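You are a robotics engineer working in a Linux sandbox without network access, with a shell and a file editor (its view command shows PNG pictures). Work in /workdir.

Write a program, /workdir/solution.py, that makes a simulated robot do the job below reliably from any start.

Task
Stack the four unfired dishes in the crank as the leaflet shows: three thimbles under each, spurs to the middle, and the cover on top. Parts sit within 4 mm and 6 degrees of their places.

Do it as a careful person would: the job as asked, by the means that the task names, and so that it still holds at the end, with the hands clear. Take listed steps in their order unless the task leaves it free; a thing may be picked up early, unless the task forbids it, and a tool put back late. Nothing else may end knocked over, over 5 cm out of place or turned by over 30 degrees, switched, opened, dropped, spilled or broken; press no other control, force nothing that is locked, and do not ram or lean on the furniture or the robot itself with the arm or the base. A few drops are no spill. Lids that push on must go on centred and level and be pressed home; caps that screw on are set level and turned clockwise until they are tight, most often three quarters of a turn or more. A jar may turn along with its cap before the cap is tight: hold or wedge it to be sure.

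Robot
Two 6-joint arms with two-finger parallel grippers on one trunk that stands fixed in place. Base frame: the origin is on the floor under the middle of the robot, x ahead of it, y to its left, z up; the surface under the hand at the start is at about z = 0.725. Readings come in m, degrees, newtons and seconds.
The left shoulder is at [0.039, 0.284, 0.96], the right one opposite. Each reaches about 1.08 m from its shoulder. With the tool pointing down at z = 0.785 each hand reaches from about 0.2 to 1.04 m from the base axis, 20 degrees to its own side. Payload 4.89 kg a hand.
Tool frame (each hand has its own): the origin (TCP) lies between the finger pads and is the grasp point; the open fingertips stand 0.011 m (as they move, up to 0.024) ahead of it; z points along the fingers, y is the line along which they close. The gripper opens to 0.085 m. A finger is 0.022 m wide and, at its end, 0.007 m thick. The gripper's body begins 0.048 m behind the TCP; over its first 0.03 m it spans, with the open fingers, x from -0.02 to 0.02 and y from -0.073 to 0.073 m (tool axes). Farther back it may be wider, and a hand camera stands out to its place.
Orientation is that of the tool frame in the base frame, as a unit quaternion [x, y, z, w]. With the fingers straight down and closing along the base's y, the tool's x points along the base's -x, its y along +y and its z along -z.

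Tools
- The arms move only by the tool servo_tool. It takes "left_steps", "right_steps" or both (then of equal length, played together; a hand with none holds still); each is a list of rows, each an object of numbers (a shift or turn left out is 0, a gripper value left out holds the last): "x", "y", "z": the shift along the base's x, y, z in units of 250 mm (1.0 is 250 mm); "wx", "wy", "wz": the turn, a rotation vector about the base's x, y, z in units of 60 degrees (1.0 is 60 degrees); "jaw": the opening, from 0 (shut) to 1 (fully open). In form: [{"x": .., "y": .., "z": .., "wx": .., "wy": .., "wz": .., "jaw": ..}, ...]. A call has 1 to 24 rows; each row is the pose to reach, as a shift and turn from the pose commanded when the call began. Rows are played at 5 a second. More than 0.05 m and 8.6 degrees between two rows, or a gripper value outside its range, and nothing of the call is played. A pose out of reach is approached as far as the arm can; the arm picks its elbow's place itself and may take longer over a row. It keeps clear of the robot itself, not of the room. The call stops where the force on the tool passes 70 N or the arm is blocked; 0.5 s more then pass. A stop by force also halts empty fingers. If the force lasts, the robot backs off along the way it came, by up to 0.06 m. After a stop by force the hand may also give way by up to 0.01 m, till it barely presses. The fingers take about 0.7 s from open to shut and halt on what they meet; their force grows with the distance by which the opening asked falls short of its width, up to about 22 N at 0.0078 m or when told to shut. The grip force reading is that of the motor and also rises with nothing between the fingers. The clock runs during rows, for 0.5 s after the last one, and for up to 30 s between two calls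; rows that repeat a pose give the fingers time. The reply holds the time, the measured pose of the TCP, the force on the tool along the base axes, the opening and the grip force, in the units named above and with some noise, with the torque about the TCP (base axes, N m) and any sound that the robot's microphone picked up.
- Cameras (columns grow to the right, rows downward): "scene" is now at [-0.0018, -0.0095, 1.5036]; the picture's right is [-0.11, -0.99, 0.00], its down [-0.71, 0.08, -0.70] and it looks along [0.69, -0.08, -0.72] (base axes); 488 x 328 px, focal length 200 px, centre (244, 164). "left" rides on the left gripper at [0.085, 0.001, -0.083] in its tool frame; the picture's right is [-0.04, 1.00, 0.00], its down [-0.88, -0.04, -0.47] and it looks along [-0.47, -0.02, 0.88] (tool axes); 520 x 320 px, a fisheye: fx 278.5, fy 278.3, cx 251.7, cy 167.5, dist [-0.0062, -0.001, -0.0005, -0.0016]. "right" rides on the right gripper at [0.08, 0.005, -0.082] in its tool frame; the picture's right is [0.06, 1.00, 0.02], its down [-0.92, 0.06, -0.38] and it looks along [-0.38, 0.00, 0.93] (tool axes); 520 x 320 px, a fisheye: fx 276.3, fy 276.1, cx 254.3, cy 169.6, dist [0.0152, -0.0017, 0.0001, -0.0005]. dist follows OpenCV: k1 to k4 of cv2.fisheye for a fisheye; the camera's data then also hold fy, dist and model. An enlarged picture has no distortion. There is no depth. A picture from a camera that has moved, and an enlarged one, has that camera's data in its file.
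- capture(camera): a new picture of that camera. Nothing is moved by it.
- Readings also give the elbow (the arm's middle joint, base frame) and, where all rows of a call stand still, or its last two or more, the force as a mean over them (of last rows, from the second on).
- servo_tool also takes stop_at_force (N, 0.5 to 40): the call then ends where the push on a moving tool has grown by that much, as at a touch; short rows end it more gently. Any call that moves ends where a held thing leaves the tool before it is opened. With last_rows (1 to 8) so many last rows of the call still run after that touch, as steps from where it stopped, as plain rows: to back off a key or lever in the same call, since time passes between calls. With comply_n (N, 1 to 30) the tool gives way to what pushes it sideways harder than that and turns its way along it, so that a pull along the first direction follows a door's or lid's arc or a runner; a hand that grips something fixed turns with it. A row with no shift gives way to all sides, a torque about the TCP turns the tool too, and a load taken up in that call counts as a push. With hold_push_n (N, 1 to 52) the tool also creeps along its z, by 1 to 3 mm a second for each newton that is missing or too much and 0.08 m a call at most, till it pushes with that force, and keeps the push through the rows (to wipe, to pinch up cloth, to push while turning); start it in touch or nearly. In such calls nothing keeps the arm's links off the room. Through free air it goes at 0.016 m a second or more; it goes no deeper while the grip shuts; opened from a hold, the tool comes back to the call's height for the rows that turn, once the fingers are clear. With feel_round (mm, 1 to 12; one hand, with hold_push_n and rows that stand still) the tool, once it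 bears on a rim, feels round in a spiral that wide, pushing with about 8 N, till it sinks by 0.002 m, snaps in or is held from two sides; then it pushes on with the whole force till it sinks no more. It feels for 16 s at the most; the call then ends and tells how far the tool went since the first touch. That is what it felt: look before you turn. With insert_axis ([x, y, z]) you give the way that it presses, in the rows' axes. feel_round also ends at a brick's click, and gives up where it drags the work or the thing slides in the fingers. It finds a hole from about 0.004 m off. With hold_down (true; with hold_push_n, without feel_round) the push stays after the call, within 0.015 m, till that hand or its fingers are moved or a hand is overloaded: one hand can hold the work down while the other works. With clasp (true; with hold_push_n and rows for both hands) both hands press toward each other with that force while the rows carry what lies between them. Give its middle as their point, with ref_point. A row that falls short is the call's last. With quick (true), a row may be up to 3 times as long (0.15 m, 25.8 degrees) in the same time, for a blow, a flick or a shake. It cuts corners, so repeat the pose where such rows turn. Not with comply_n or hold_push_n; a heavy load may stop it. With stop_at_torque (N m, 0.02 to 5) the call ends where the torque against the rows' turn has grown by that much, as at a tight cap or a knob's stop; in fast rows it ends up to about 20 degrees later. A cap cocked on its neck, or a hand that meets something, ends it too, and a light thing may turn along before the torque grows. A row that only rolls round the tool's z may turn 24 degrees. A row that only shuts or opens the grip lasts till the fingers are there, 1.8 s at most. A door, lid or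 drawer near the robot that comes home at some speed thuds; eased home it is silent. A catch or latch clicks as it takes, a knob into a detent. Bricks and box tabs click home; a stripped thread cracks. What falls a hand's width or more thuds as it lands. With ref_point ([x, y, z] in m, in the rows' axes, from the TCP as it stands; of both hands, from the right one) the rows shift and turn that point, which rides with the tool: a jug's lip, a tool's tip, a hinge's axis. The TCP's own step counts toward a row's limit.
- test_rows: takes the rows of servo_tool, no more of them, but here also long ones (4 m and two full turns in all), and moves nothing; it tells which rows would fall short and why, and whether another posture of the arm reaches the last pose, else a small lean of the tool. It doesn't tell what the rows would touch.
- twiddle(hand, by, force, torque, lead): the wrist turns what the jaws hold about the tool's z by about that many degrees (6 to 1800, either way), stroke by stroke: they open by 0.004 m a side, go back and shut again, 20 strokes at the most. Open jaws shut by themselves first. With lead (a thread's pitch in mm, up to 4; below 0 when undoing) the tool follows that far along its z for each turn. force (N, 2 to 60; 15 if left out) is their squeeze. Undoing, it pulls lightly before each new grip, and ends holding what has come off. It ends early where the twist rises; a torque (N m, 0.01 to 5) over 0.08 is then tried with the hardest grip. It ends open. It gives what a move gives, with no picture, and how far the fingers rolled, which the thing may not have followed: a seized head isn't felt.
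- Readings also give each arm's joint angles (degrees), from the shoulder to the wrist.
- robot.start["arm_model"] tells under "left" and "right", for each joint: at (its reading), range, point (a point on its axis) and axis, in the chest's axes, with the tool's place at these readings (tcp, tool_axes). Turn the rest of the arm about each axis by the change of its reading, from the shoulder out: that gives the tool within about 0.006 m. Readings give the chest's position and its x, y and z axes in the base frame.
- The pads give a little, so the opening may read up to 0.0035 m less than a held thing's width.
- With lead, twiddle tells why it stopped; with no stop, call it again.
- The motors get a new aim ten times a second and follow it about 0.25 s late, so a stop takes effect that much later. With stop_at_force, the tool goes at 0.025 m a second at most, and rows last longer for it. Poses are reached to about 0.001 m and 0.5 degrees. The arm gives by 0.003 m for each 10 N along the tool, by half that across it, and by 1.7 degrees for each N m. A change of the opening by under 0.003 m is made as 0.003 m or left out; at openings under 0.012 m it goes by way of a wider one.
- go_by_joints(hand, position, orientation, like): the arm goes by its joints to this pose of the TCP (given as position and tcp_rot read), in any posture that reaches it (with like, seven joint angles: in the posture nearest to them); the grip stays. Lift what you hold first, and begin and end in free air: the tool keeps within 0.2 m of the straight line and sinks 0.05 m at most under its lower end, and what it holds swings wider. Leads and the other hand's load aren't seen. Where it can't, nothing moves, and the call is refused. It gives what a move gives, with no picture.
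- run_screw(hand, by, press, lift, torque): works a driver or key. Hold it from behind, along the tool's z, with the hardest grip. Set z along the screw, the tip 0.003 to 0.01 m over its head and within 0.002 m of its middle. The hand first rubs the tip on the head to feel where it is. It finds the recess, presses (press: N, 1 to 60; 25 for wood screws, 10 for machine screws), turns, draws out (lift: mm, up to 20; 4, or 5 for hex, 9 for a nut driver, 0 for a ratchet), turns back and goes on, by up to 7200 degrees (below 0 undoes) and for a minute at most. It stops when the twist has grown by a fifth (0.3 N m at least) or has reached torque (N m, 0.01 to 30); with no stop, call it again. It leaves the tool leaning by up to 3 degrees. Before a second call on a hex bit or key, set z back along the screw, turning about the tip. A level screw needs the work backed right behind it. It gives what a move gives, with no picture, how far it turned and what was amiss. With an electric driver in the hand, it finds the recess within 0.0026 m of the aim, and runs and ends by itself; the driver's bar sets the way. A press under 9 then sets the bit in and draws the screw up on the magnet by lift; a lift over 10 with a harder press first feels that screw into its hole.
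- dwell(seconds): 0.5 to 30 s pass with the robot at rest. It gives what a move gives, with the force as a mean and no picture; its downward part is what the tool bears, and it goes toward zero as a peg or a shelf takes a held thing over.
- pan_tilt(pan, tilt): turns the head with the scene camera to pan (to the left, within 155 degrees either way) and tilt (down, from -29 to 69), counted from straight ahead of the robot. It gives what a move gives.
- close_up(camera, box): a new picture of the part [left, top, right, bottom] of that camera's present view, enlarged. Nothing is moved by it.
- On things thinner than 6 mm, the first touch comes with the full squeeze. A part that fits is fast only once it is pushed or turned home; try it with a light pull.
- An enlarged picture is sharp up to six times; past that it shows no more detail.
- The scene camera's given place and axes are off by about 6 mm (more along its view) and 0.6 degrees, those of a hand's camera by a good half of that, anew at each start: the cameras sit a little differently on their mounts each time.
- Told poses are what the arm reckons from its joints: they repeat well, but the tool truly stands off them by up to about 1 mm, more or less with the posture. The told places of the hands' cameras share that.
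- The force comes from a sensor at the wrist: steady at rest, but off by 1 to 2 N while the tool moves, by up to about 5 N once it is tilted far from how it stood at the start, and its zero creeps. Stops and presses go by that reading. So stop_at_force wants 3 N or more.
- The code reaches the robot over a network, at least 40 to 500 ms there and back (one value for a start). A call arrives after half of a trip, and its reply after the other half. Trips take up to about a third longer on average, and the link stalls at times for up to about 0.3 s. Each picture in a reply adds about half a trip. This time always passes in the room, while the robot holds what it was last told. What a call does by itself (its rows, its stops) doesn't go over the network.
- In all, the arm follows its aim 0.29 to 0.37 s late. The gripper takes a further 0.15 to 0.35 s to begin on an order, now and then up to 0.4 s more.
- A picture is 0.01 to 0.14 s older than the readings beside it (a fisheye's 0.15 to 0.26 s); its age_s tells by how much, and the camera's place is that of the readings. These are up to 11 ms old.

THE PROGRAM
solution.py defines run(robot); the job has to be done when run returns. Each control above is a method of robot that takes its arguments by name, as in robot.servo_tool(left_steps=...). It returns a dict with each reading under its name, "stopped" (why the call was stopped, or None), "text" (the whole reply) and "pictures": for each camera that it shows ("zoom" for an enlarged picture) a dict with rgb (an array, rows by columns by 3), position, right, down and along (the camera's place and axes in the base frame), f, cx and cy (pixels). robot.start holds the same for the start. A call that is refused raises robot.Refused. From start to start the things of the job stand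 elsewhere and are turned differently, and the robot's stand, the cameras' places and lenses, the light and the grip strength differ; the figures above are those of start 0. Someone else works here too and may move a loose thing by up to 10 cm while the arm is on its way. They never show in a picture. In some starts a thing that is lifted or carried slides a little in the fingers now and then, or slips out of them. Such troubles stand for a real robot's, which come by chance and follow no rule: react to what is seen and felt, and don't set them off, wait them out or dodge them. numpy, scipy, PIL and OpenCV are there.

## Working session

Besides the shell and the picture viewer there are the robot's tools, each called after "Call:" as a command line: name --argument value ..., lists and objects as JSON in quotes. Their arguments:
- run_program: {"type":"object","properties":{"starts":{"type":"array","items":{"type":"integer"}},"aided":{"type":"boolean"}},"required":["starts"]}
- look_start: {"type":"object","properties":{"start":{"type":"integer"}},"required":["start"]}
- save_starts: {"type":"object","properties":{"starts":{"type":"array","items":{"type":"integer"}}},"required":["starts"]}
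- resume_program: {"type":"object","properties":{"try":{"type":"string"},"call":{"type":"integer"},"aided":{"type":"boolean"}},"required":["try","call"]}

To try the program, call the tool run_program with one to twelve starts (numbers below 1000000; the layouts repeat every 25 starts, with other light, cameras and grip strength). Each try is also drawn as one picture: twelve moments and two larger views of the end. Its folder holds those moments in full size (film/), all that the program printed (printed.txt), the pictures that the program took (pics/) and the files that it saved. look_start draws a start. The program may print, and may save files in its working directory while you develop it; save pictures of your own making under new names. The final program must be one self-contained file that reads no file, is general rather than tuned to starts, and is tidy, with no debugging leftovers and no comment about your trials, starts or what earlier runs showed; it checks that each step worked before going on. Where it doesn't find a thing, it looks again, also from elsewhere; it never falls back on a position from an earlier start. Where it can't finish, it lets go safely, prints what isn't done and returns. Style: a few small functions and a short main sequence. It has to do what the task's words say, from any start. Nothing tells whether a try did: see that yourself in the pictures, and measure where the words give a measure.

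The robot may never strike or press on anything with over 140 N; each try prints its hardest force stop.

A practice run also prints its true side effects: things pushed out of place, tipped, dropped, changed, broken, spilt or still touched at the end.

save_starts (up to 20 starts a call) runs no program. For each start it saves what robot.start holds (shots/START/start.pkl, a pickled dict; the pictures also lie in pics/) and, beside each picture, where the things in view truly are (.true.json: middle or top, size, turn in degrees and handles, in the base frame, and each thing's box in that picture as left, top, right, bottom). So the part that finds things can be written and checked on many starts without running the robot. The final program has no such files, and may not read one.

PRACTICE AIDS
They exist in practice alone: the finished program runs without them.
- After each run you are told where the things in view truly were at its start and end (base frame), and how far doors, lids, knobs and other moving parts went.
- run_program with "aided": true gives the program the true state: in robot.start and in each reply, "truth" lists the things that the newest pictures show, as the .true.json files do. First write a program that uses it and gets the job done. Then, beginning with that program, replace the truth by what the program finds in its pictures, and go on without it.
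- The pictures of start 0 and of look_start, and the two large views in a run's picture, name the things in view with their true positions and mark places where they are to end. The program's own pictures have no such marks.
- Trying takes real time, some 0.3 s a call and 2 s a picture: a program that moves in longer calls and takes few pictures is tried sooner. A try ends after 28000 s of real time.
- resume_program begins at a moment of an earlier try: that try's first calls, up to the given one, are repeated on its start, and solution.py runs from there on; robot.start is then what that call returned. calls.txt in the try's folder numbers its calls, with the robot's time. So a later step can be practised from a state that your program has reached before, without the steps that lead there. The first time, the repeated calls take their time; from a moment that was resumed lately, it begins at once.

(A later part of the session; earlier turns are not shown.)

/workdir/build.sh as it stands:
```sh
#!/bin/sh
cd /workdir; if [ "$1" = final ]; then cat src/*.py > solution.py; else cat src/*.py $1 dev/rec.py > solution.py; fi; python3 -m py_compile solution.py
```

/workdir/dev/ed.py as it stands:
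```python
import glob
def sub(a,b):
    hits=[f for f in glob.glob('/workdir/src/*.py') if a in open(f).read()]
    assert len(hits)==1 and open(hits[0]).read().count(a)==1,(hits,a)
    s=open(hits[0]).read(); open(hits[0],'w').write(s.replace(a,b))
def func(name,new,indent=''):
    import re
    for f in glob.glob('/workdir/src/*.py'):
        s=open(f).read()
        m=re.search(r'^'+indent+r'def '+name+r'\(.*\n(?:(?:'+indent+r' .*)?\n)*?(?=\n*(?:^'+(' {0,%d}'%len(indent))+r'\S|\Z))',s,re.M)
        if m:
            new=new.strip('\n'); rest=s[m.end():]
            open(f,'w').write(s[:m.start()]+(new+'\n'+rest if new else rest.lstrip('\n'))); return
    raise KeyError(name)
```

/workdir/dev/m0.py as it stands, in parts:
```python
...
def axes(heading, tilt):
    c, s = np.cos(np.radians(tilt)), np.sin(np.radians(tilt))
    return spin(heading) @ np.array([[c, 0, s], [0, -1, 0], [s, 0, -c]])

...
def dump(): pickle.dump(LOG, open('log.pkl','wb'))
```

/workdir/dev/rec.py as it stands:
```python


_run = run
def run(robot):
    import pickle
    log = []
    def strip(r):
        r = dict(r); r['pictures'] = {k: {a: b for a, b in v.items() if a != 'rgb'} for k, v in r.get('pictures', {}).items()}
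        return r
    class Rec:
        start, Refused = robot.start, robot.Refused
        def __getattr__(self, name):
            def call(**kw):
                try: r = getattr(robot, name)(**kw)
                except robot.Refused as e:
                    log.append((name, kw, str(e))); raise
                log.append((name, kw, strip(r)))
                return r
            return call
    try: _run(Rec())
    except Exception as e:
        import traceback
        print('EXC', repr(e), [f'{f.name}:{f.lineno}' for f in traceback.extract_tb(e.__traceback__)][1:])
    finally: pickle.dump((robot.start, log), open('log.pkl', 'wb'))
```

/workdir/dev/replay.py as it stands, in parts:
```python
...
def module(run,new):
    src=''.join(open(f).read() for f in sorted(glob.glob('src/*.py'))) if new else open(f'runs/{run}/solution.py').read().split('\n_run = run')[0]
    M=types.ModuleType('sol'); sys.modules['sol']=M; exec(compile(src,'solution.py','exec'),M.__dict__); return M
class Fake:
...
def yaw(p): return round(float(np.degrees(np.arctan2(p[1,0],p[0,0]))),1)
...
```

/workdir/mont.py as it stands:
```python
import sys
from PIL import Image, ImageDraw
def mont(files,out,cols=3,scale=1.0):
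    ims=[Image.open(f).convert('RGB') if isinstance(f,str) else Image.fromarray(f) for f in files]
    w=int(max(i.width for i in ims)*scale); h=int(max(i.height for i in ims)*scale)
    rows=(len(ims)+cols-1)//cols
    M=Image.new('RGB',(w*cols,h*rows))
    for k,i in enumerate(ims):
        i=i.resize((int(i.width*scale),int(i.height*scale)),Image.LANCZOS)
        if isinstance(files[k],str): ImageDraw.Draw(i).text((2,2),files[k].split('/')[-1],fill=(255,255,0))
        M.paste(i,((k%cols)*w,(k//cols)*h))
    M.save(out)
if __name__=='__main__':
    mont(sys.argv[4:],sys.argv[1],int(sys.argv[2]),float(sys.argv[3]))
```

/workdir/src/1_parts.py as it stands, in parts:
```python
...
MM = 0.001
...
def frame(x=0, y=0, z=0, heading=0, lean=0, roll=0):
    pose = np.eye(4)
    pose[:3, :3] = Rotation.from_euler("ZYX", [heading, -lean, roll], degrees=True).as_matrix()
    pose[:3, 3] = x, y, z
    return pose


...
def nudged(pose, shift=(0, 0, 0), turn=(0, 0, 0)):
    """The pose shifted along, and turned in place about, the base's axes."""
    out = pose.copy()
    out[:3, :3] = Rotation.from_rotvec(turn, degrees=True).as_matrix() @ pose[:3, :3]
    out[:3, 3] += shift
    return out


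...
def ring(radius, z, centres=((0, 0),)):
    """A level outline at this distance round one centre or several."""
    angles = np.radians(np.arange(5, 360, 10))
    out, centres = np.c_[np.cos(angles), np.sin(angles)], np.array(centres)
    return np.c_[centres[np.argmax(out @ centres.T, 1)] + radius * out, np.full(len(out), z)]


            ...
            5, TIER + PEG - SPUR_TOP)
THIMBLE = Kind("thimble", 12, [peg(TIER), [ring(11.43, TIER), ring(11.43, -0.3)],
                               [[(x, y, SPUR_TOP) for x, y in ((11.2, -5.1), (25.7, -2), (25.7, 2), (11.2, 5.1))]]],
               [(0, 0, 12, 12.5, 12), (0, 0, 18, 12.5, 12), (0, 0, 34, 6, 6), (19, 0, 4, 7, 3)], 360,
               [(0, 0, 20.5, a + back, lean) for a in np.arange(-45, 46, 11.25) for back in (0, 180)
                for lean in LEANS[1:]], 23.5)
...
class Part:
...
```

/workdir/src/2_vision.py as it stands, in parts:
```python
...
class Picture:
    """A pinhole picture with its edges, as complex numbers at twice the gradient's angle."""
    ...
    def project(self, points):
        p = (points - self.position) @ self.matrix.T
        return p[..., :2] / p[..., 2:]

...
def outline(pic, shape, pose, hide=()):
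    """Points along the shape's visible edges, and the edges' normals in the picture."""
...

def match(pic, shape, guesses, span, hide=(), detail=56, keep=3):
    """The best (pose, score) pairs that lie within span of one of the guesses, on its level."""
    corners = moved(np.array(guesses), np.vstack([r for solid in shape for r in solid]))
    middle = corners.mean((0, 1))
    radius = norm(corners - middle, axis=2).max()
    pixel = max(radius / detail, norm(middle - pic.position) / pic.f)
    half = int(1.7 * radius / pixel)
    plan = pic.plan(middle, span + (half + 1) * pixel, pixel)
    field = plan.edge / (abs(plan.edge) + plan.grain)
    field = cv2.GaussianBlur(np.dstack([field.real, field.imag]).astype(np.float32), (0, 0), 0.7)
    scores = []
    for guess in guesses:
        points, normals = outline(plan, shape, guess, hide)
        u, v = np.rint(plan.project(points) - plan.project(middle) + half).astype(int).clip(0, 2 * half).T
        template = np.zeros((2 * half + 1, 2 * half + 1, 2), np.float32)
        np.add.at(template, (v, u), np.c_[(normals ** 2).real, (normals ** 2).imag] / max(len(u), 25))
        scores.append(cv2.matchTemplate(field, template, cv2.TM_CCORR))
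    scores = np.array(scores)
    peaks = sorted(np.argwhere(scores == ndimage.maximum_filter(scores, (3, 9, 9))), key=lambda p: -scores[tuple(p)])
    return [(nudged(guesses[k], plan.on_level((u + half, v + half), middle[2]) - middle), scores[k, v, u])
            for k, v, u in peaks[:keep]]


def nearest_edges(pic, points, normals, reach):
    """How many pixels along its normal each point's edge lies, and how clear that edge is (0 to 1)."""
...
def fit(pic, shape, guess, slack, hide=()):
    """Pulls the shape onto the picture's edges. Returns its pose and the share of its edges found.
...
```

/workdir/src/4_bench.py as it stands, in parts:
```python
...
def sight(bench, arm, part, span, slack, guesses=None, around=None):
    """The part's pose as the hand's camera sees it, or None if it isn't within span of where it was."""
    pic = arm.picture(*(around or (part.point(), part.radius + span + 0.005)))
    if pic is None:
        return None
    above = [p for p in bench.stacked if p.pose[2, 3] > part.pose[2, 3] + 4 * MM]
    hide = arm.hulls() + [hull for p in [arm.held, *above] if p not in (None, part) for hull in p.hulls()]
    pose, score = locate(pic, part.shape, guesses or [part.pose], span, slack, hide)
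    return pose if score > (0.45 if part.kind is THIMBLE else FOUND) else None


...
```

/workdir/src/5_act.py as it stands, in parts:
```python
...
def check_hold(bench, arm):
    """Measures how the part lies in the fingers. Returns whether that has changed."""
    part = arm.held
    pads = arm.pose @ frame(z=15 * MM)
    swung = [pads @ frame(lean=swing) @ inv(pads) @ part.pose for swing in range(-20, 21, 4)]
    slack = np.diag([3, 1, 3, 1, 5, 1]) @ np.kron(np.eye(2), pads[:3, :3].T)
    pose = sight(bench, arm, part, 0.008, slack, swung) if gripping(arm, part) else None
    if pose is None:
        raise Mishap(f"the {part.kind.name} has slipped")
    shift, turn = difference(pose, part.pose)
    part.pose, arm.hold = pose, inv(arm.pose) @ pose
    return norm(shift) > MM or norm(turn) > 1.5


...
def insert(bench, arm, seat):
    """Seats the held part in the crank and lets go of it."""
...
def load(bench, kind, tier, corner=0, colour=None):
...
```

View /workdir/v/m.png

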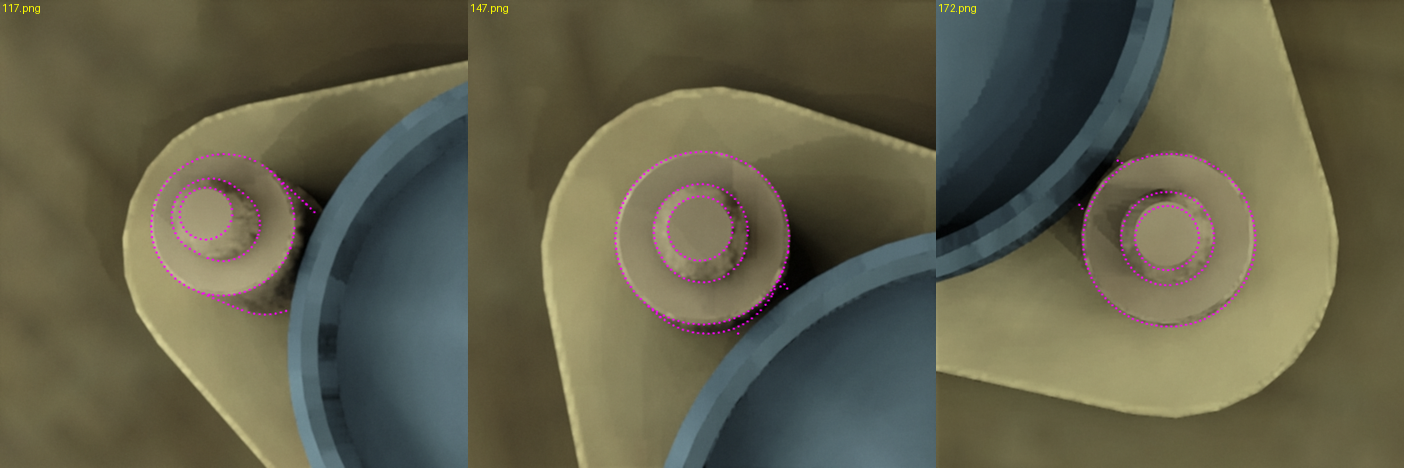

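```bash
cd /workdir && cat > dev/cases.py <<'EOF'
"""cases.py RUN... : stores every hand sighting of the runs (picture data + arguments) in v/cases/RUN.pkl"""
import sys,pickle,os,io,contextlib
sys.path.insert(0,'dev')
from replay import *
os.makedirs('v/cases',exist_ok=True)
for run in sys.argv[1:]:
    M=module(run,False); R=Fake(run); out=[]; loc=M.locate
    def locate(pic,shape,guesses,span,slack,hide=()):
        p,s=loc(pic,shape,guesses,span,slack,hide); f=sys._getframe(1)
        if f.f_code.co_name=='sight':
            g=f.f_back
            while g.f_code.co_name.startswith('<'): g=g.f_back
            c=(pic.matrix@pic.axes[2])[:2]
            out.append(dict(run=run,call=R.i,who=g.f_code.co_name,kind=f.f_locals['part'].kind.name,file=R.files[R.i-1,'zoom'],cam=(pic.position,pic.axes,pic.f,c),args=(shape,guesses,span,slack,hide),pose=p,score=s,truth=R.truth,prior=f.f_locals['part'].pose))
        return p,s
    M.locate=locate
    with contextlib.redirect_stdout(io.StringIO()):
        try: M.run(R)
        except (End,M.Mishap,R.Refused) as e: pass
    pickle.dump(out,open(f'v/cases/{run}.pkl','wb')); print(run,len(out))
EOF
python3 dev/cases.py 015_start0
cat > /tmp/t.py <<'EOF'
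import sys,pickle
sys.path.insert(0,'dev')
from replay import *
M=module(None,True)
np.set_printoptions(precision=2)
cs=[c for c in pickle.load(open('v/cases/015_start0.pkl','rb')) if c['kind']=='thimble' and c['score']>0]
for floor,mult in ((0.004,6),(0.002,6),(0.001,6),(0.001,3)):
    T={};N={};G=[]
    for c in cs:
        pic=M.Picture(np.array(Image.open(c['file']).convert('RGB')),*c['cam'])
        med=np.median(abs(pic.edge[::3,::3])); G.append(med)
        shape,guesses,span,slack,hide=c['args']
        pic.grain=max(mult*med,floor)
        T.setdefault(c['who'],[]).append(M.locate(pic,shape,guesses,span,slack,hide)[1])
        for d in ((0.022,0,0),(0,0.022,0),(-.015,-.015,0)):
            g=[M.nudged(x,np.array(d)*(1+span/0.022)) for x in guesses[::3]]
            N.setdefault(c['who'],[]).append(M.locate(pic,shape,g,span,slack,hide)[1])
    print(floor,mult,'median grain',np.percentile(G,[0,50,100])*1000)
    for k in T: print('  ',k,'true',np.percentile(T[k],[0,50]),'null',np.percentile(N[k],[50,90,100]))
EOF
python3 /tmp/t.py
```

```text
015_start0 50
0.004 6 median grain [1.2  1.62 4.34]
   look_at true [0.78 0.81] null [0.12 0.21 0.3 ]
   pick true [0.7  0.72] null [0.1  0.12 0.16]
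   check_hold true [0.67 0.7 ] null [0.15 0.2  0.32]
   inspect true [0.62 0.65] null [0.11 0.17 0.24]
   take_aim true [0.41 0.69] null [0.1  0.15 0.17]
0.002 6 median grain [1.2  1.62 4.34]
   look_at true [0.78 0.81] null [0.12 0.21 0.3 ]
   pick true [0.7  0.72] null [0.1  0.12 0.16]
   check_hold true [0.67 0.7 ] null [0.15 0.2  0.32]
   inspect true [0.62 0.65] null [0.11 0.17 0.24]
   take_aim true [0.41 0.69] null [0.1  0.15 0.17]
0.001 6 median grain [1.2  1.62 4.34]
   look_at true [0.78 0.81] null [0.12 0.21 0.3 ]
   pick true [0.7  0.72] null [0.1  0.12 0.16]
   check_hold true [0.67 0.7 ] null [0.15 0.2  0.32]
   inspect true [0.62 0.65] null [0.11 0.17 0.24]
   take_aim true [0.41 0.69] null [0.1  0.15 0.17]
0.001 3 median grain [1.2  1.62 4.34]
   look_at true [0.79 0.82] null [0.17 0.24 0.33]
   pick true [0.71 0.74] null [0.13 0.16 0.21]
   check_hold true [0.68 0.71] null [0.18 0.24 0.32]
   inspect true [0.62 0.68] null [0.15 0.19 0.25]
   take_aim true [0.42 0.71] null [0.14 0.18 0.21]
```

```bash
cd /workdir && cat > /tmp/t.py <<'EOF'
import sys,pickle
sys.path.insert(0,'dev')
from replay import *
M=module(None,True)
cs=[c for c in pickle.load(open('v/cases/015_start0.pkl','rb')) if c['kind']=='thimble' and c['score']>0]
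ims=[]
for c in cs:
    if c['call'] in (172,147,128,141,137,146):
        pic=M.Picture(np.array(Image.open(c['file']).convert('RGB')),*c['cam'])
        shape,guesses,span,slack,hide=c['args']
        pts,n=M.outline(pic,shape,c['pose'],hide); off,w=M.nearest_edges(pic,pts,n,2.5)
        uv=pic.project(pts); m=(uv.min(0)+uv.max(0))/2; o=(m-130).astype(int).clip(0)
        im=pic.rgb[o[1]:o[1]+260,o[0]:o[0]+260].astype(float); lo,hi=np.percentile(im,[2,99.5]); im=((im-lo)/(hi-lo)*255).clip(0,255).astype(np.uint8)
        im=cv2.resize(im,(520,520),interpolation=cv2.INTER_CUBIC)
        for (u,v),ww in zip((uv-o)*2+.5,w): cv2.circle(im,(int(u*16),int(v*16)),20,(0,255,0) if ww>.5 else (255,0,0),-1,cv2.LINE_AA,4)
        ims.append(im)
Image.fromarray(np.vstack([np.hstack(ims[:3]),np.hstack(ims[3:])])).save('v/m.png')
EOF
python3 /tmp/t.py
```

```text
(no output)
```

View /workdir/v/m.png

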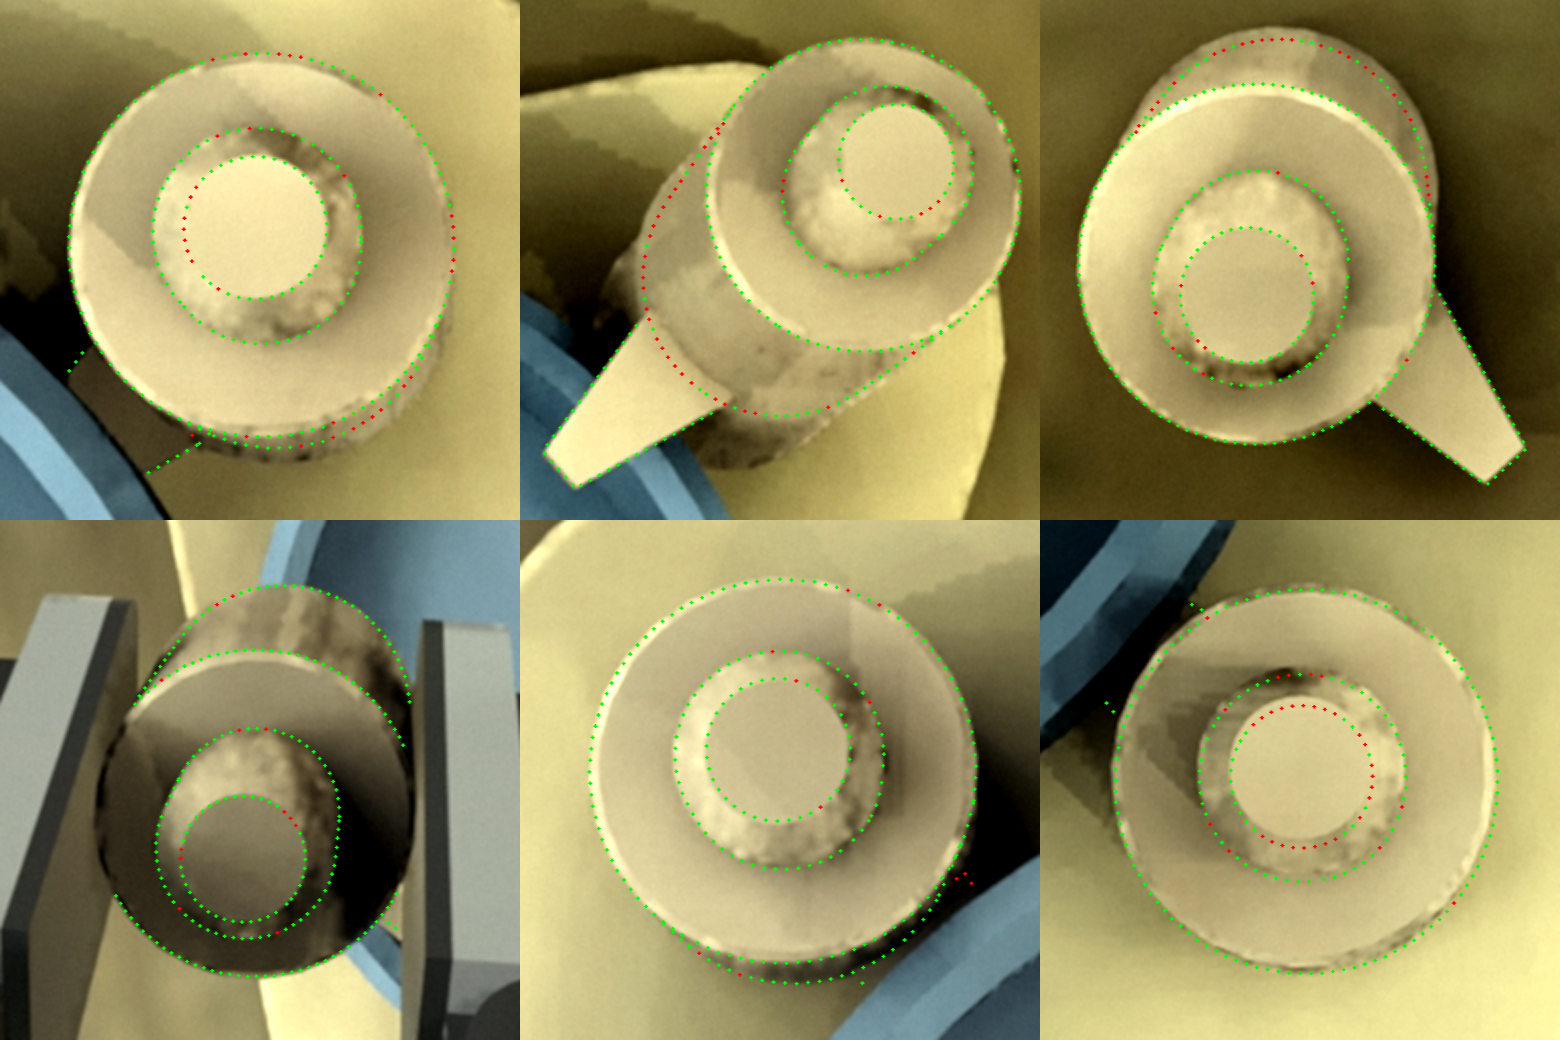

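```bash
cd /workdir && cat > /tmp/t.py <<'EOF'
import sys,pickle
sys.path.insert(0,'dev')
from replay import *
M=module(None,True)
cs=[c for c in pickle.load(open('v/cases/015_start0.pkl','rb')) if c['kind']=='thimble' and c['score']>0.5 and c['who']!='check_hold']
for c in cs: c['pic']=M.Picture(np.array(Image.open(c['file']).convert('RGB')),*c['cam'])
P=dict(rt=11.43,rb=12.0,zb=0,zt=30,pt=4,pr=5.9,pb=5.9,pz=7.7,ph=10,s0=11.2,w0=5.1,s1=25.7,w1=2,sz=7)
def shape(P):
    g=types.SimpleNamespace(**P); ring=M.ring
    S=[[ring(g.pt,g.zt+g.ph),ring(g.pr,g.zt+g.pz),ring(g.pb,g.zt)],[ring(g.rt,g.zt),ring(g.rb,g.zb)],[[(x,y,g.sz) for x,y in((g.s0,-g.w0),(g.s1,-g.w1),(g.s1,g.w1),(g.s0,g.w0))]]]
    return [[np.array(r)*0.988*0.001 for r in s] for s in S]
def ev(P):
    t=[];sh=shape(P)
    for c in cs:
        p,s=M.fit(c['pic'],sh,c['pose'],M.RESTING,c['args'][4]); t.append(s)
    return np.mean(t)
for c in cs:
    c['pose']=M.frame(*c['pose'][:3,3],yaw(c['pose']))
best=ev(P); print(best)
for step in (0.3,0.15,0.15):
    for k in P:
        for sg in (1,-1):
            while True:
                Q=dict(P); Q[k]+=sg*step*(3 if 'z' in k or k=='ph' else 1); e=ev(Q)
                if e>best+0.0005: best,P=e,Q
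                else: break
    print(best,{k:round(v,2) for k,v in P.items()})
EOF
time python3 /tmp/t.py
```

```text
0.72626292747147
0.7698722025456424 {'rt': 11.43, 'rb': 12.3, 'zb': 0, 'zt': 30, 'pt': 4, 'pr': 5.9, 'pb': 5.9, 'pz': 7.7, 'ph': 10, 's0': 11.2, 'w0': 5.1, 's1': 25.7, 'w1': 2, 'sz': 7}
0.7704948236768173 {'rt': 11.43, 'rb': 12.3, 'zb': 0, 'zt': 30, 'pt': 4, 'pr': 5.9, 'pb': 5.9, 'pz': 7.7, 'ph': 10, 's0': 11.05, 'w0': 5.1, 's1': 25.7, 'w1': 2, 'sz': 7}
0.7704948236768173 {'rt': 11.43, 'rb': 12.3, 'zb': 0, 'zt': 30, 'pt': 4, 'pr': 5.9, 'pb': 5.9, 'pz': 7.7, 'ph': 10, 's0': 11.05, 'w0': 5.1, 's1': 25.7, 'w1': 2, 'sz': 7}
real	0m31.708s
user	0m31.162s
sys	0m0.315s
```

```bash
cd /workdir && cat > /tmp/e.py <<'EOF'
import sys; sys.path.insert(0,'dev')
from ed import *
sub("ring(11.43, -0.3)","ring(12.3, 0)")
sub("(0.45 if part.kind is THIMBLE","(0.4 if part.kind is THIMBLE")
EOF
python3 /tmp/e.py; cat > /tmp/t.py <<'EOF'
import sys,pickle,functools
sys.path.insert(0,'dev')
from replay import *
M=module(None,True)
np.set_printoptions(precision=2)
cs=[c for c in pickle.load(open('v/cases/015_start0.pkl','rb')) if c['kind']=='thimble' and c['score']>0]
for c in cs: c['pic']=M.Picture(np.array(Image.open(c['file']).convert('RGB')),*c['cam'])
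m=M.match; sh=M.Part(M.THIMBLE,None,0.988).shape
for det in (56,80,110):
    M.match=functools.partial(m,detail=det); T={}; t0=time.time()
    for c in cs: T.setdefault(c['who'],[]).append(M.locate(c['pic'],sh,*c['args'][1:])[1])
    print(det,time.time()-t0,{k:np.percentile(T[k],[0,20,50]) for k in T})
EOF
python3 /tmp/t.py
```

```text
56 6.871167898178101 {'look_at': array([0.77, 0.77, 0.79]), 'pick': array([0.78, 0.79, 0.8 ]), 'check_hold': array([0.61, 0.7 , 0.75]), 'inspect': array([0.55, 0.6 , 0.7 ]), 'take_aim': array([0.42, 0.54, 0.64])}
80 9.90255618095398 {'look_at': array([0.77, 0.77, 0.79]), 'pick': array([0.78, 0.79, 0.8 ]), 'check_hold': array([0.65, 0.7 , 0.76]), 'inspect': array([0.57, 0.6 , 0.72]), 'take_aim': array([0.58, 0.63, 0.7 ])}
110 14.29623293876648 {'look_at': array([0.77, 0.77, 0.79]), 'pick': array([0.78, 0.79, 0.8 ]), 'check_hold': array([0.66, 0.7 , 0.76]), 'inspect': array([0.57, 0.61, 0.72]), 'take_aim': array([0.57, 0.63, 0.72])}
```

```bash
cd /workdir && sed -i 's/detail=56/detail=80/' src/2_vision.py && ./build.sh
```

```text
(no output)
```

Call:
run_program --starts '[0]' --aided true

```text
start 0: the program ran to its end; ended at 245 s after 106 calls; force stops 0; side effects: thimble is still touched; picture: runs/016_start0/film.png
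truly, at the start (base frame, m): crank base middle [0.885, -0.045, 0.736], turned -98.0 degrees; kiln thimble middle [0.743, 0.292, 0.745], turned 29.0 degrees; kiln thimble middle [0.647, -0.206, 0.745], turned 61.0 degrees; kiln thimble middle [0.659, 0.307, 0.745], turned 138.0 degrees; unfired dish middle [0.856, -0.267, 0.735], turned 152.0 degrees; kiln thimble middle [0.741, -0.379, 0.745], turned -63.0 degrees; kiln thimble middle [0.682, 0.214, 0.745], turned 69.0 degrees; kiln thimble middle [0.746, -0.323, 0.745], turned -176.0 degrees; unfired dish middle [0.775, 0.13, 0.735], turned -131.0 degrees; kiln thimble middle [0.65, 0.134, 0.745], turned 22.0 degrees; kiln thimble middle [0.704, -0.43, 0.745], turned 176.0 degrees; kiln thimble middle [0.629, 0.071, 0.745], turned 67.0 degrees; unfired dish middle [0.985, 0.31, 0.735], turned 25.0 degrees; kiln thimble middle [0.65, -0.333, 0.745], turned -163.0 degrees; kiln thimble middle [0.869, 0.125, 0.745], turned -120.0 degrees; kiln thimble middle [0.768, -0.236, 0.745], turned 126.0 degrees
truly, at the end (base frame, m): crank base middle [0.884, -0.045, 0.736], turned -98.0 degrees; kiln thimble middle [0.743, 0.292, 0.745], turned 29.0 degrees; kiln thimble middle [0.647, -0.206, 0.745], turned 61.0 degrees; kiln thimble middle [0.659, 0.307, 0.745], turned 138.0 degrees; unfired dish middle [0.856, -0.267, 0.735], turned 152.0 degrees; kiln thimble middle [0.85, 0.007, 0.758], turned -69.0 degrees; kiln thimble middle [0.682, 0.214, 0.745], turned 69.0 degrees; kiln thimble middle [0.746, -0.323, 0.745], turned -176.0 degrees; unfired dish middle [0.775, 0.13, 0.735], turned -131.0 degrees; kiln thimble middle [0.65, 0.134, 0.745], turned 22.0 degrees; kiln thimble middle [0.704, -0.43, 0.745], turned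 176.0 degrees; kiln thimble middle [0.84, -0.127, 0.772], turned 53.0 degrees; unfired dish middle [0.985, 0.31, 0.735], turned 25.0 degrees; kiln thimble middle [0.65, -0.333, 0.745], turned -163.0 degrees; kiln thimble middle [0.923, -0.05, 0.758], turned 172.0 degrees; kiln thimble middle [0.768, -0.236, 0.745], turned 126.0 degrees
EXC Mishap('the thimble has slipped') ['run:904', 'load:887', 'try_load:876', 'insert:833', 'check_hold:774']
```

```bash
cd /workdir; python3 dev/replay.py 016_start0 > /tmp/o.txt; grep -E "==|lower|!!" /tmp/o.txt | cut -c1-150; tail -20 /tmp/o.txt
```

```text
== #51 n=0 thimble left cost 6.7 final True rel 180.0 lean 25 head 60.1->-8.2 goal [929.2 -52.2 736.7] 171.8
  lower 0.3 F [-0.5, -0.3, 2.9] w 0.0235
== #73 n=1 thimble right cost 4.8 final True rel 135.0 lean 25 head 71.8->66.8 goal [847.1  12.5 736.7] -68.2
  lower -0.4 F [0.9, -0.7, -0.4] w 0.0235
== #92 n=2 thimble right cost 4.6 final True rel 45.0 lean 25 head 111.7->96.8 goal [832.1 -91.  736.7] 51.8
!! #106 MISHAP the thimble has slipped
#63 check_hold thimble l s=0.78 [929.1 -51.5 749.6] 172.0 d [-0.2  0.  -0. ] [-0.1 -0.1  0.1]
  lower 0.3 F [-0.5, -0.3, 2.9] w 0.0235
#68 inspect thimble l s=0.80 [929.3 -51.5 736.7] 171.9 d [0.2 0.2 0.7] [-0.2 -0.4 -0.2]
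#73 look_at thimble r s=0.83 [ 738.2 -373.5  724.1] -63.2 d [ 0.9  2.8 -0.2] [0.  0.  1.6]
== #73 n=1 thimble right cost 4.8 final True rel 135.0 lean 25 head 71.8->66.8 goal [847.1  12.5 736.7] -68.2
#75 pick thimble r s=0.86 [ 738.  -373.5  724. ] -63.0 d [-0.2  0.  -0.1] [0.  0.  0.2]
#80 check_hold thimble r s=0.83 [829.4 -29.4 762.7] -67.8 d [-0.1  0.2 -0.3] [ 0.3 -0.1  0.4]
#81 take_aim base r s=0.94 [869.4 -43.8 724. ] -8.3 d [-0.  -0.2 -0. ] [ 0.   0.  -0.1]
#85 check_hold thimble r s=0.79 [847.   12.9 749.9] -68.3 d [ 0.   0.2 -0.3] [ 0.1 -0.1 -0.1]
  lower -0.4 F [0.9, -0.7, -0.4] w 0.0235
#90 inspect thimble r s=0.77 [847.2  12.3 737. ] -68.3 d [-0.   0.6  1.7] [0.1 0.5 0. ]
#92 look_at thimble r s=0.83 [627.   64.9 724.3] 66.7 d [1.8 1.2 0. ] [ 0.   0.  -1.9]
== #92 n=2 thimble right cost 4.6 final True rel 45.0 lean 25 head 111.7->96.8 goal [832.1 -91.  736.7] 51.8
#94 pick thimble r s=0.77 [626.8  65.2 724.3] 67.0 d [-0.3  0.3 -0. ] [0.  0.  0.3]
#99 check_hold thimble r s=0.41 [ 837.7 -134.4  763.4] 51.5 d [0.3 0.7 1.4] [-6.9 -0.2 -0.6]
#100 take_aim base r s=0.94 [870.  -43.5 724.1] -8.2 d [0.6 0.  0.1] [0. 0. 0.]
#104 check_hold thimble r s=0.41 [834.5 -96.2 751.4] 51.2 d [ 1.5 -5.3  2. ] [-3.9 -0.3 -0.4]
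#106 check_hold thimble r s=0.33 [ 837.3 -135.6  763.8] 51.6 d [ 0.2 -0.   1.2] [-0.3 -0.1 -0.2]
!! #106 MISHAP the thimble has slipped
END the thimble has slipped
```

```bash
cd /workdir && python3 mont.py v/m.png 3 0.9 v/ov/{99,104,106}.png;  python3 dev/replay.py 016_start0 -v > /tmp/o.txt; head -30 /tmp/o.txt | grep -v "^  #"; tail -20 /tmp/o.txt | grep "^  #"; python3 -c "
import pickle
s,l=pickle.load(open('runs/016_start0/log.pkl','rb'))
for i in range(94,106): print(i+1,[ (t['centre'],t['yaw'],t['tilt'],t['foot_top_z']) for t in l[i][2]['truth']][11])
"
```

```text
calib True [ 4.  -0.   1.7]
calib True [-4.1  2.2  1. ]
#15 survey False b0.66 d0.80 c0.78 d0.77 d0.77 d0.75 t0.78 t0.76 t0.76 t0.75 t0.75 t0.74 t0.67 t0.67 t0.66 t0.65
#20 read_leaflet s=0.94 [1011.7 -124.   735.4] 0.9 d [-35.2 -84.6   8.8] [ 1.  -0.4  2.7]
#34 survey True b0.66 d0.81 c0.79 d0.77 d0.76 d0.76 t0.82 t0.81 t0.80 t0.79 t0.76 t0.69 t0.69 t0.69 t0.67 t0.67 t0.67 t0.66
#39 read_leaflet s=0.95 [1010.6 -125.1  736.5] 1.0 d [-36.2 -85.6   9.8] [ 0.9 -0.4  2.6]
order [[-14.0, 4.0, 10.0], [42.0, -12.0, -29.0], [5.0, 4.0, -9.0], [24.0, 13.0, -37.0]]
#43 measure_base base r s=0.87 [870.  -42.8 719.4] -8.2 d [ 3.2 -3.4 -5.2] [ 0.   0.  -0.3]
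#45 measure_base base r s=0.87 [869.8 -43.4 721.2] -8.2 d [ 2.9 -4.  -3.4] [ 0.   0.  -0.3]
size 0.9877 height 0.7240
#51 look_at thimble l s=0.81 [871.9 129.8 724.3] -119.9 d [1.  1.3 0. ] [0.  0.  0.4]
== #51 n=0 thimble left cost 6.7 final True rel 180.0 lean 25 head 60.1->-8.2 goal [929.2 -52.2 736.7] 171.8
#53 pick thimble l s=0.79 [872.2 129.5 723.9] -119.8 d [ 0.3 -0.2 -0.5] [0.  0.  0.1]
  #91 t=212.0 r [589.   35.8 814.2] F [0.1, -0.9, -0.8] w 0.0853 
  #93 t=218.1 r [629.5  59.2 798. ] F [0.5, -0.2, 0.8] w 0.0403 
  #95 t=221.8 r [629.6  59.3 758.2] F [0.9, -0.5, 0.4] w 0.0403 
  #96 t=224.2 r [629.6  59.3 758.3] F [1.0, -0.6, 0.5] w 0.0235 
  #97 t=226.7 r [628.8  59.2 808.6] F [0.5, -0.4, -0.7] w 0.0229 
  #98 t=231.0 r [ 838.4 -141.8  796. ] F [0.6, -0.8, -0.5] w 0.0229 
  #101 t=234.9 r [ 833.4 -102.2  794. ] F [0.8, -1.0, -0.6] w 0.0229 
  #102 t=236.9 r [ 834.  -102.2  787.5] F [1.1, -0.8, -0.3] w 0.0229 
  #103 t=239.1 r [ 834.1 -102.   780.9] F [1.7, -0.8, -0.4] w 0.0229 
  #105 t=243.9 r [ 837.  -143.2  791.6] F [0.9, -0.7, -1.2] w 0.0229 
95 ([0.629, 0.071, 0.745], 67.0, 0, [0.725, 0.764])
96 ([0.63, 0.072, 0.745], 67.0, 1, [0.725, 0.765])
97 ([0.629, 0.072, 0.787], 68.0, 2, [0.766, 0.807])
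98 ([0.842, -0.13, 0.774], 52.0, 1, [0.754, 0.794])
99 ([0.842, -0.13, 0.775], 52.0, 1, [0.754, 0.795])
100 ([0.842, -0.13, 0.775], 52.0, 1, [0.754, 0.795])
101 ([0.837, -0.088, 0.774], 52.0, 6, [0.752, 0.796])
102 ([0.837, -0.088, 0.767], 52.0, 6, [0.746, 0.789])
103 ([0.837, -0.088, 0.761], 52.0, 6, [0.739, 0.783])
104 ([0.837, -0.088, 0.761], 52.0, 6, [0.739, 0.783])
105 ([0.84, -0.128, 0.772], 53.0, 9, [0.75, 0.795])
106 ([0.84, -0.127, 0.772], 53.0, 9, [0.75, 0.795])
```

View /workdir/v/m.png

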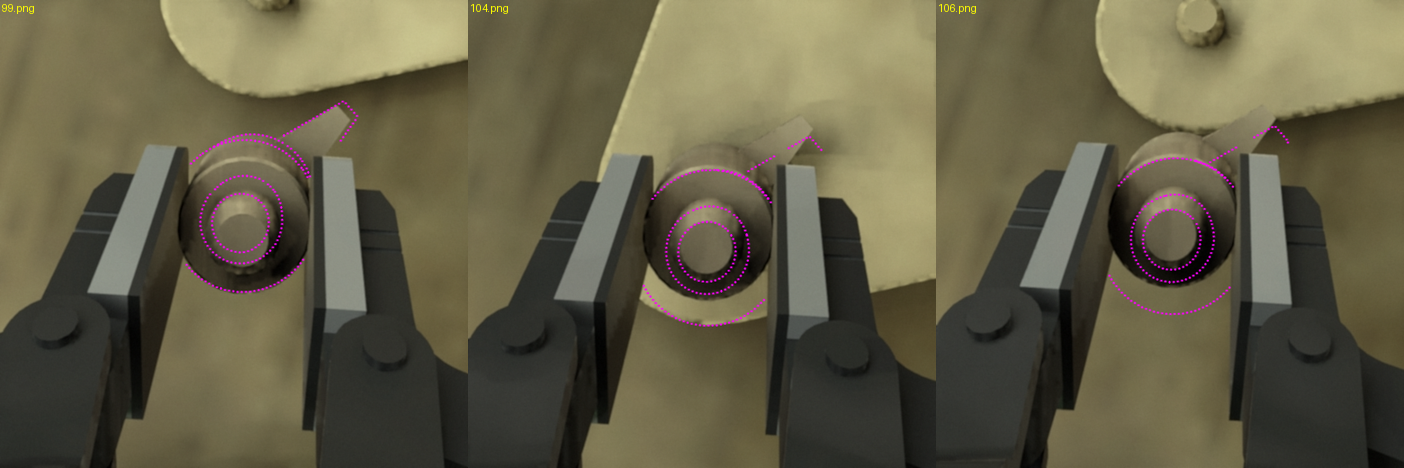

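```bash
cd /workdir && cat > /tmp/e.py <<'EOF'
import sys; sys.path.insert(0,'dev')
from ed import *
sub('''    swung = [pads @ frame(lean=swing) @ inv(pads) @ part.pose for swing in range(-20, 21, 4)]
''','''    slid = [frame(z=-drop * MM) @ pads @ frame(lean=swing) @ inv(pads) @ part.pose
            for drop in range(0, 16, 3) for swing in range(-16, 17, 2)]
''')
sub("slack, swung)","slack, slid)")
sub("(0.4 if part.kind is THIMBLE","(0.48 if part.kind is THIMBLE")
EOF
python3 /tmp/e.py; time python3 dev/replay.py 016_start0 -n | grep check_hold; ./build.sh
```

```text
#58 check_hold thimble l s=0.81 [884.1 -46.4 761.9] 171.9 d [-0.1  0.1 -0.2] [0.2 0.2 0.2]
#63 check_hold thimble l s=0.78 [929.1 -51.5 749.6] 172.0 d [-0.2  0.  -0. ] [-0.1 -0.1  0.1]
#80 check_hold thimble r s=0.83 [829.4 -29.4 762.7] -67.8 d [-0.1  0.2 -0.3] [ 0.3 -0.1  0.4]
#85 check_hold thimble r s=0.79 [847.   12.9 749.9] -68.3 d [ 0.   0.2 -0.3] [ 0.1 -0.2 -0.1]
#99 check_hold thimble r s=0.74 [ 837.3 -135.4  753.5] 52.3 d [-0.1 -0.3 -8.6] [-1.2  1.2 -0.1]
real	0m40.289s
user	0m40.379s
sys	0m0.496s
```

Call:
run_program --starts '[0]' --aided true

```text
start 0: the program ran to its end; ended at 292 s after 122 calls; force stops 0; side effects: none; picture: runs/017_start0/film.png
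truly, at the start (base frame, m): crank base middle [0.885, -0.045, 0.736], turned -98.0 degrees; kiln thimble middle [0.743, 0.292, 0.745], turned 29.0 degrees; kiln thimble middle [0.647, -0.206, 0.745], turned 61.0 degrees; kiln thimble middle [0.659, 0.307, 0.745], turned 138.0 degrees; unfired dish middle [0.856, -0.267, 0.735], turned 152.0 degrees; kiln thimble middle [0.741, -0.379, 0.745], turned -63.0 degrees; kiln thimble middle [0.682, 0.214, 0.745], turned 69.0 degrees; kiln thimble middle [0.746, -0.323, 0.745], turned -176.0 degrees; unfired dish middle [0.775, 0.13, 0.735], turned -131.0 degrees; kiln thimble middle [0.65, 0.134, 0.745], turned 22.0 degrees; kiln thimble middle [0.704, -0.43, 0.745], turned 176.0 degrees; kiln thimble middle [0.629, 0.071, 0.745], turned 67.0 degrees; unfired dish middle [0.985, 0.31, 0.735], turned 25.0 degrees; kiln thimble middle [0.65, -0.333, 0.745], turned -163.0 degrees; kiln thimble middle [0.869, 0.125, 0.745], turned -120.0 degrees; kiln thimble middle [0.768, -0.236, 0.745], turned 126.0 degrees
truly, at the end (base frame, m): crank base middle [0.885, -0.045, 0.736], turned -98.0 degrees; kiln thimble middle [0.743, 0.292, 0.745], turned 29.0 degrees; kiln thimble middle [0.647, -0.206, 0.745], turned 61.0 degrees; kiln thimble middle [0.659, 0.307, 0.745], turned 138.0 degrees; unfired dish middle [0.858, -0.269, 0.735], turned 151.0 degrees; kiln thimble middle [0.741, -0.379, 0.745], turned -63.0 degrees; kiln thimble middle [0.682, 0.214, 0.745], turned 69.0 degrees; kiln thimble middle [0.746, -0.323, 0.745], turned -176.0 degrees; unfired dish middle [0.775, 0.13, 0.735], turned -131.0 degrees; kiln thimble middle [0.65, 0.134, 0.745], turned 22.0 degrees; kiln thimble middle [0.704, -0.43, 0.745],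 turned 176.0 degrees; kiln thimble middle [0.837, -0.086, 0.758], turned 52.0 degrees; unfired dish middle [0.985, 0.31, 0.735], turned 25.0 degrees; kiln thimble middle [0.849, 0.007, 0.758], turned -67.0 degrees; kiln thimble middle [0.923, -0.051, 0.758], turned 172.0 degrees; kiln thimble middle [0.768, -0.236, 0.745], turned 126.0 degrees
EXC Mishap('the right hand did not get there: stopped in row 5 (right hand): the held thing left the tool; the commanded pose is now the measured one') ['run:906', 'load:888', 'try_load:873', 'pick:763', 'move:412', 'follow:409']
```

```bash
cd /workdir; python3 dev/replay.py 017_start0 > /tmp/o.txt; grep -E "==|lower|!!" /tmp/o.txt | cut -c1-150; tail -20 /tmp/o.txt
```

```text
== #51 n=0 thimble left cost 6.7 final True rel 180.0 lean 25 head 60.1->-8.2 goal [929.5 -51.9 736. ] 171.8
  lower 0.5 F [-0.2, -0.5, 2.7] w 0.0235
== #74 n=1 thimble right cost 5.1 final True rel 33.8 lean 25 head -129.4->-34.4 goal [847.2  12.8 736. ] -68.2
  lower 0.6 F [-1.4, -0.3, 2.7] w 0.0231
== #95 n=2 thimble right cost 4.6 final True rel 45.0 lean 25 head 111.8->96.8 goal [832.3 -90.9 736. ] 51.8
  lower 0.3 F [-0.1, -1.4, 2.4] w 0.0235
== #117 n=3 dish right cost 4.0 final True rel 15.0 lean 25 head 14.4->36.8 goal [869.7 -43.3 743. ] 21.8
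!! #122 MISHAP the right hand did not get there: stopped in row 5 (right hand): the held thing left the tool; the commanded pose is now the measured o
#86 check_hold thimble r s=0.70 [847.6  12.2 749.4] -68.1 d [0.  0.2 0.3] [-0.1 -0.1 -0.1]
  lower 0.6 F [-1.4, -0.3, 2.7] w 0.0231
#91 inspect thimble r s=0.75 [847.3  13.1 736.7] -68.1 d [ 0.9 -0.2  0.8] [ 0.1 -0.1 -0.1]
#95 look_at thimble r s=0.81 [626.9  65.  723.7] 66.8 d [1.6 0.9 0.1] [ 0.   0.  -1.3]
== #95 n=2 thimble right cost 4.6 final True rel 45.0 lean 25 head 111.8->96.8 goal [832.3 -90.9 736. ] 51.8
#97 pick thimble r s=0.82 [626.8  65.  723.5] 67.0 d [-0.2 -0.1 -0.1] [0.  0.  0.2]
#102 check_hold thimble r s=0.74 [ 838.2 -135.   761.4] 52.2 d [ 0.1 -0.1 -0.1] [0.3 0.2 0.1]
#103 take_aim base r s=0.93 [870.2 -43.5 723.5] -8.2 d [ 0.5 -0.2  0.2] [ 0.  0. -0.]
#107 check_hold thimble r s=0.79 [832.2 -90.6 748.9] 51.6 d [-0.4  0.2 -0.1] [ 0.   0.2 -0. ]
  lower 0.3 F [-0.1, -1.4, 2.4] w 0.0235
#112 inspect thimble r s=0.72 [832.6 -90.9 736.6] 51.2 d [-0.4  0.5  1.1] [-0.  -0.1 -0.4]
#113 inspect thimble r s=0.73 [929.3 -51.8 736.2] 171.3 d [ 0.5 -0.3 -0.1] [-0.  -0.  -0.2]
#114 inspect thimble r s=0.73 [847.1  13.5 736.6] -68.2 d [-0.2  0.4 -0. ] [ 0.   0.  -0.1]
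#115 inspect thimble r s=0.67 [832.7 -90.9 736.6] 51.2 d [ 0.  -0.   0.1] [-0. -0.  0.]
#117 look_at dish r s=0.98 [ 856.2 -267.2  723.4] -0.6 d [0.4 1.7 0.1] [0. 0. 1.]
== #117 n=3 dish right cost 4.0 final True rel 15.0 lean 25 head 14.4->36.8 goal [869.7 -43.3 743. ] 21.8
#119 pick dish r s=0.96 [ 856.5 -266.5  723.4] -0.6 d [ 0.2  0.7 -0. ] [ 0.  0. -0.]
  #122 t=291.6 r [ 860.9 -311.4  805.6] F [-0.5, -0.7, -1.0] w 0.0 stopped in row 5 (right hand): the held thing left the tool; the commanded pose is now the measured one
!! #122 MISHAP the right hand did not get there: stopped in row 5 (right hand): the held thing left the tool; the commanded pose is now the measured one
END the right hand did not get there: stopped in row 5 (right hand): the held thing left the tool; the commanded pose is now the measured one
```

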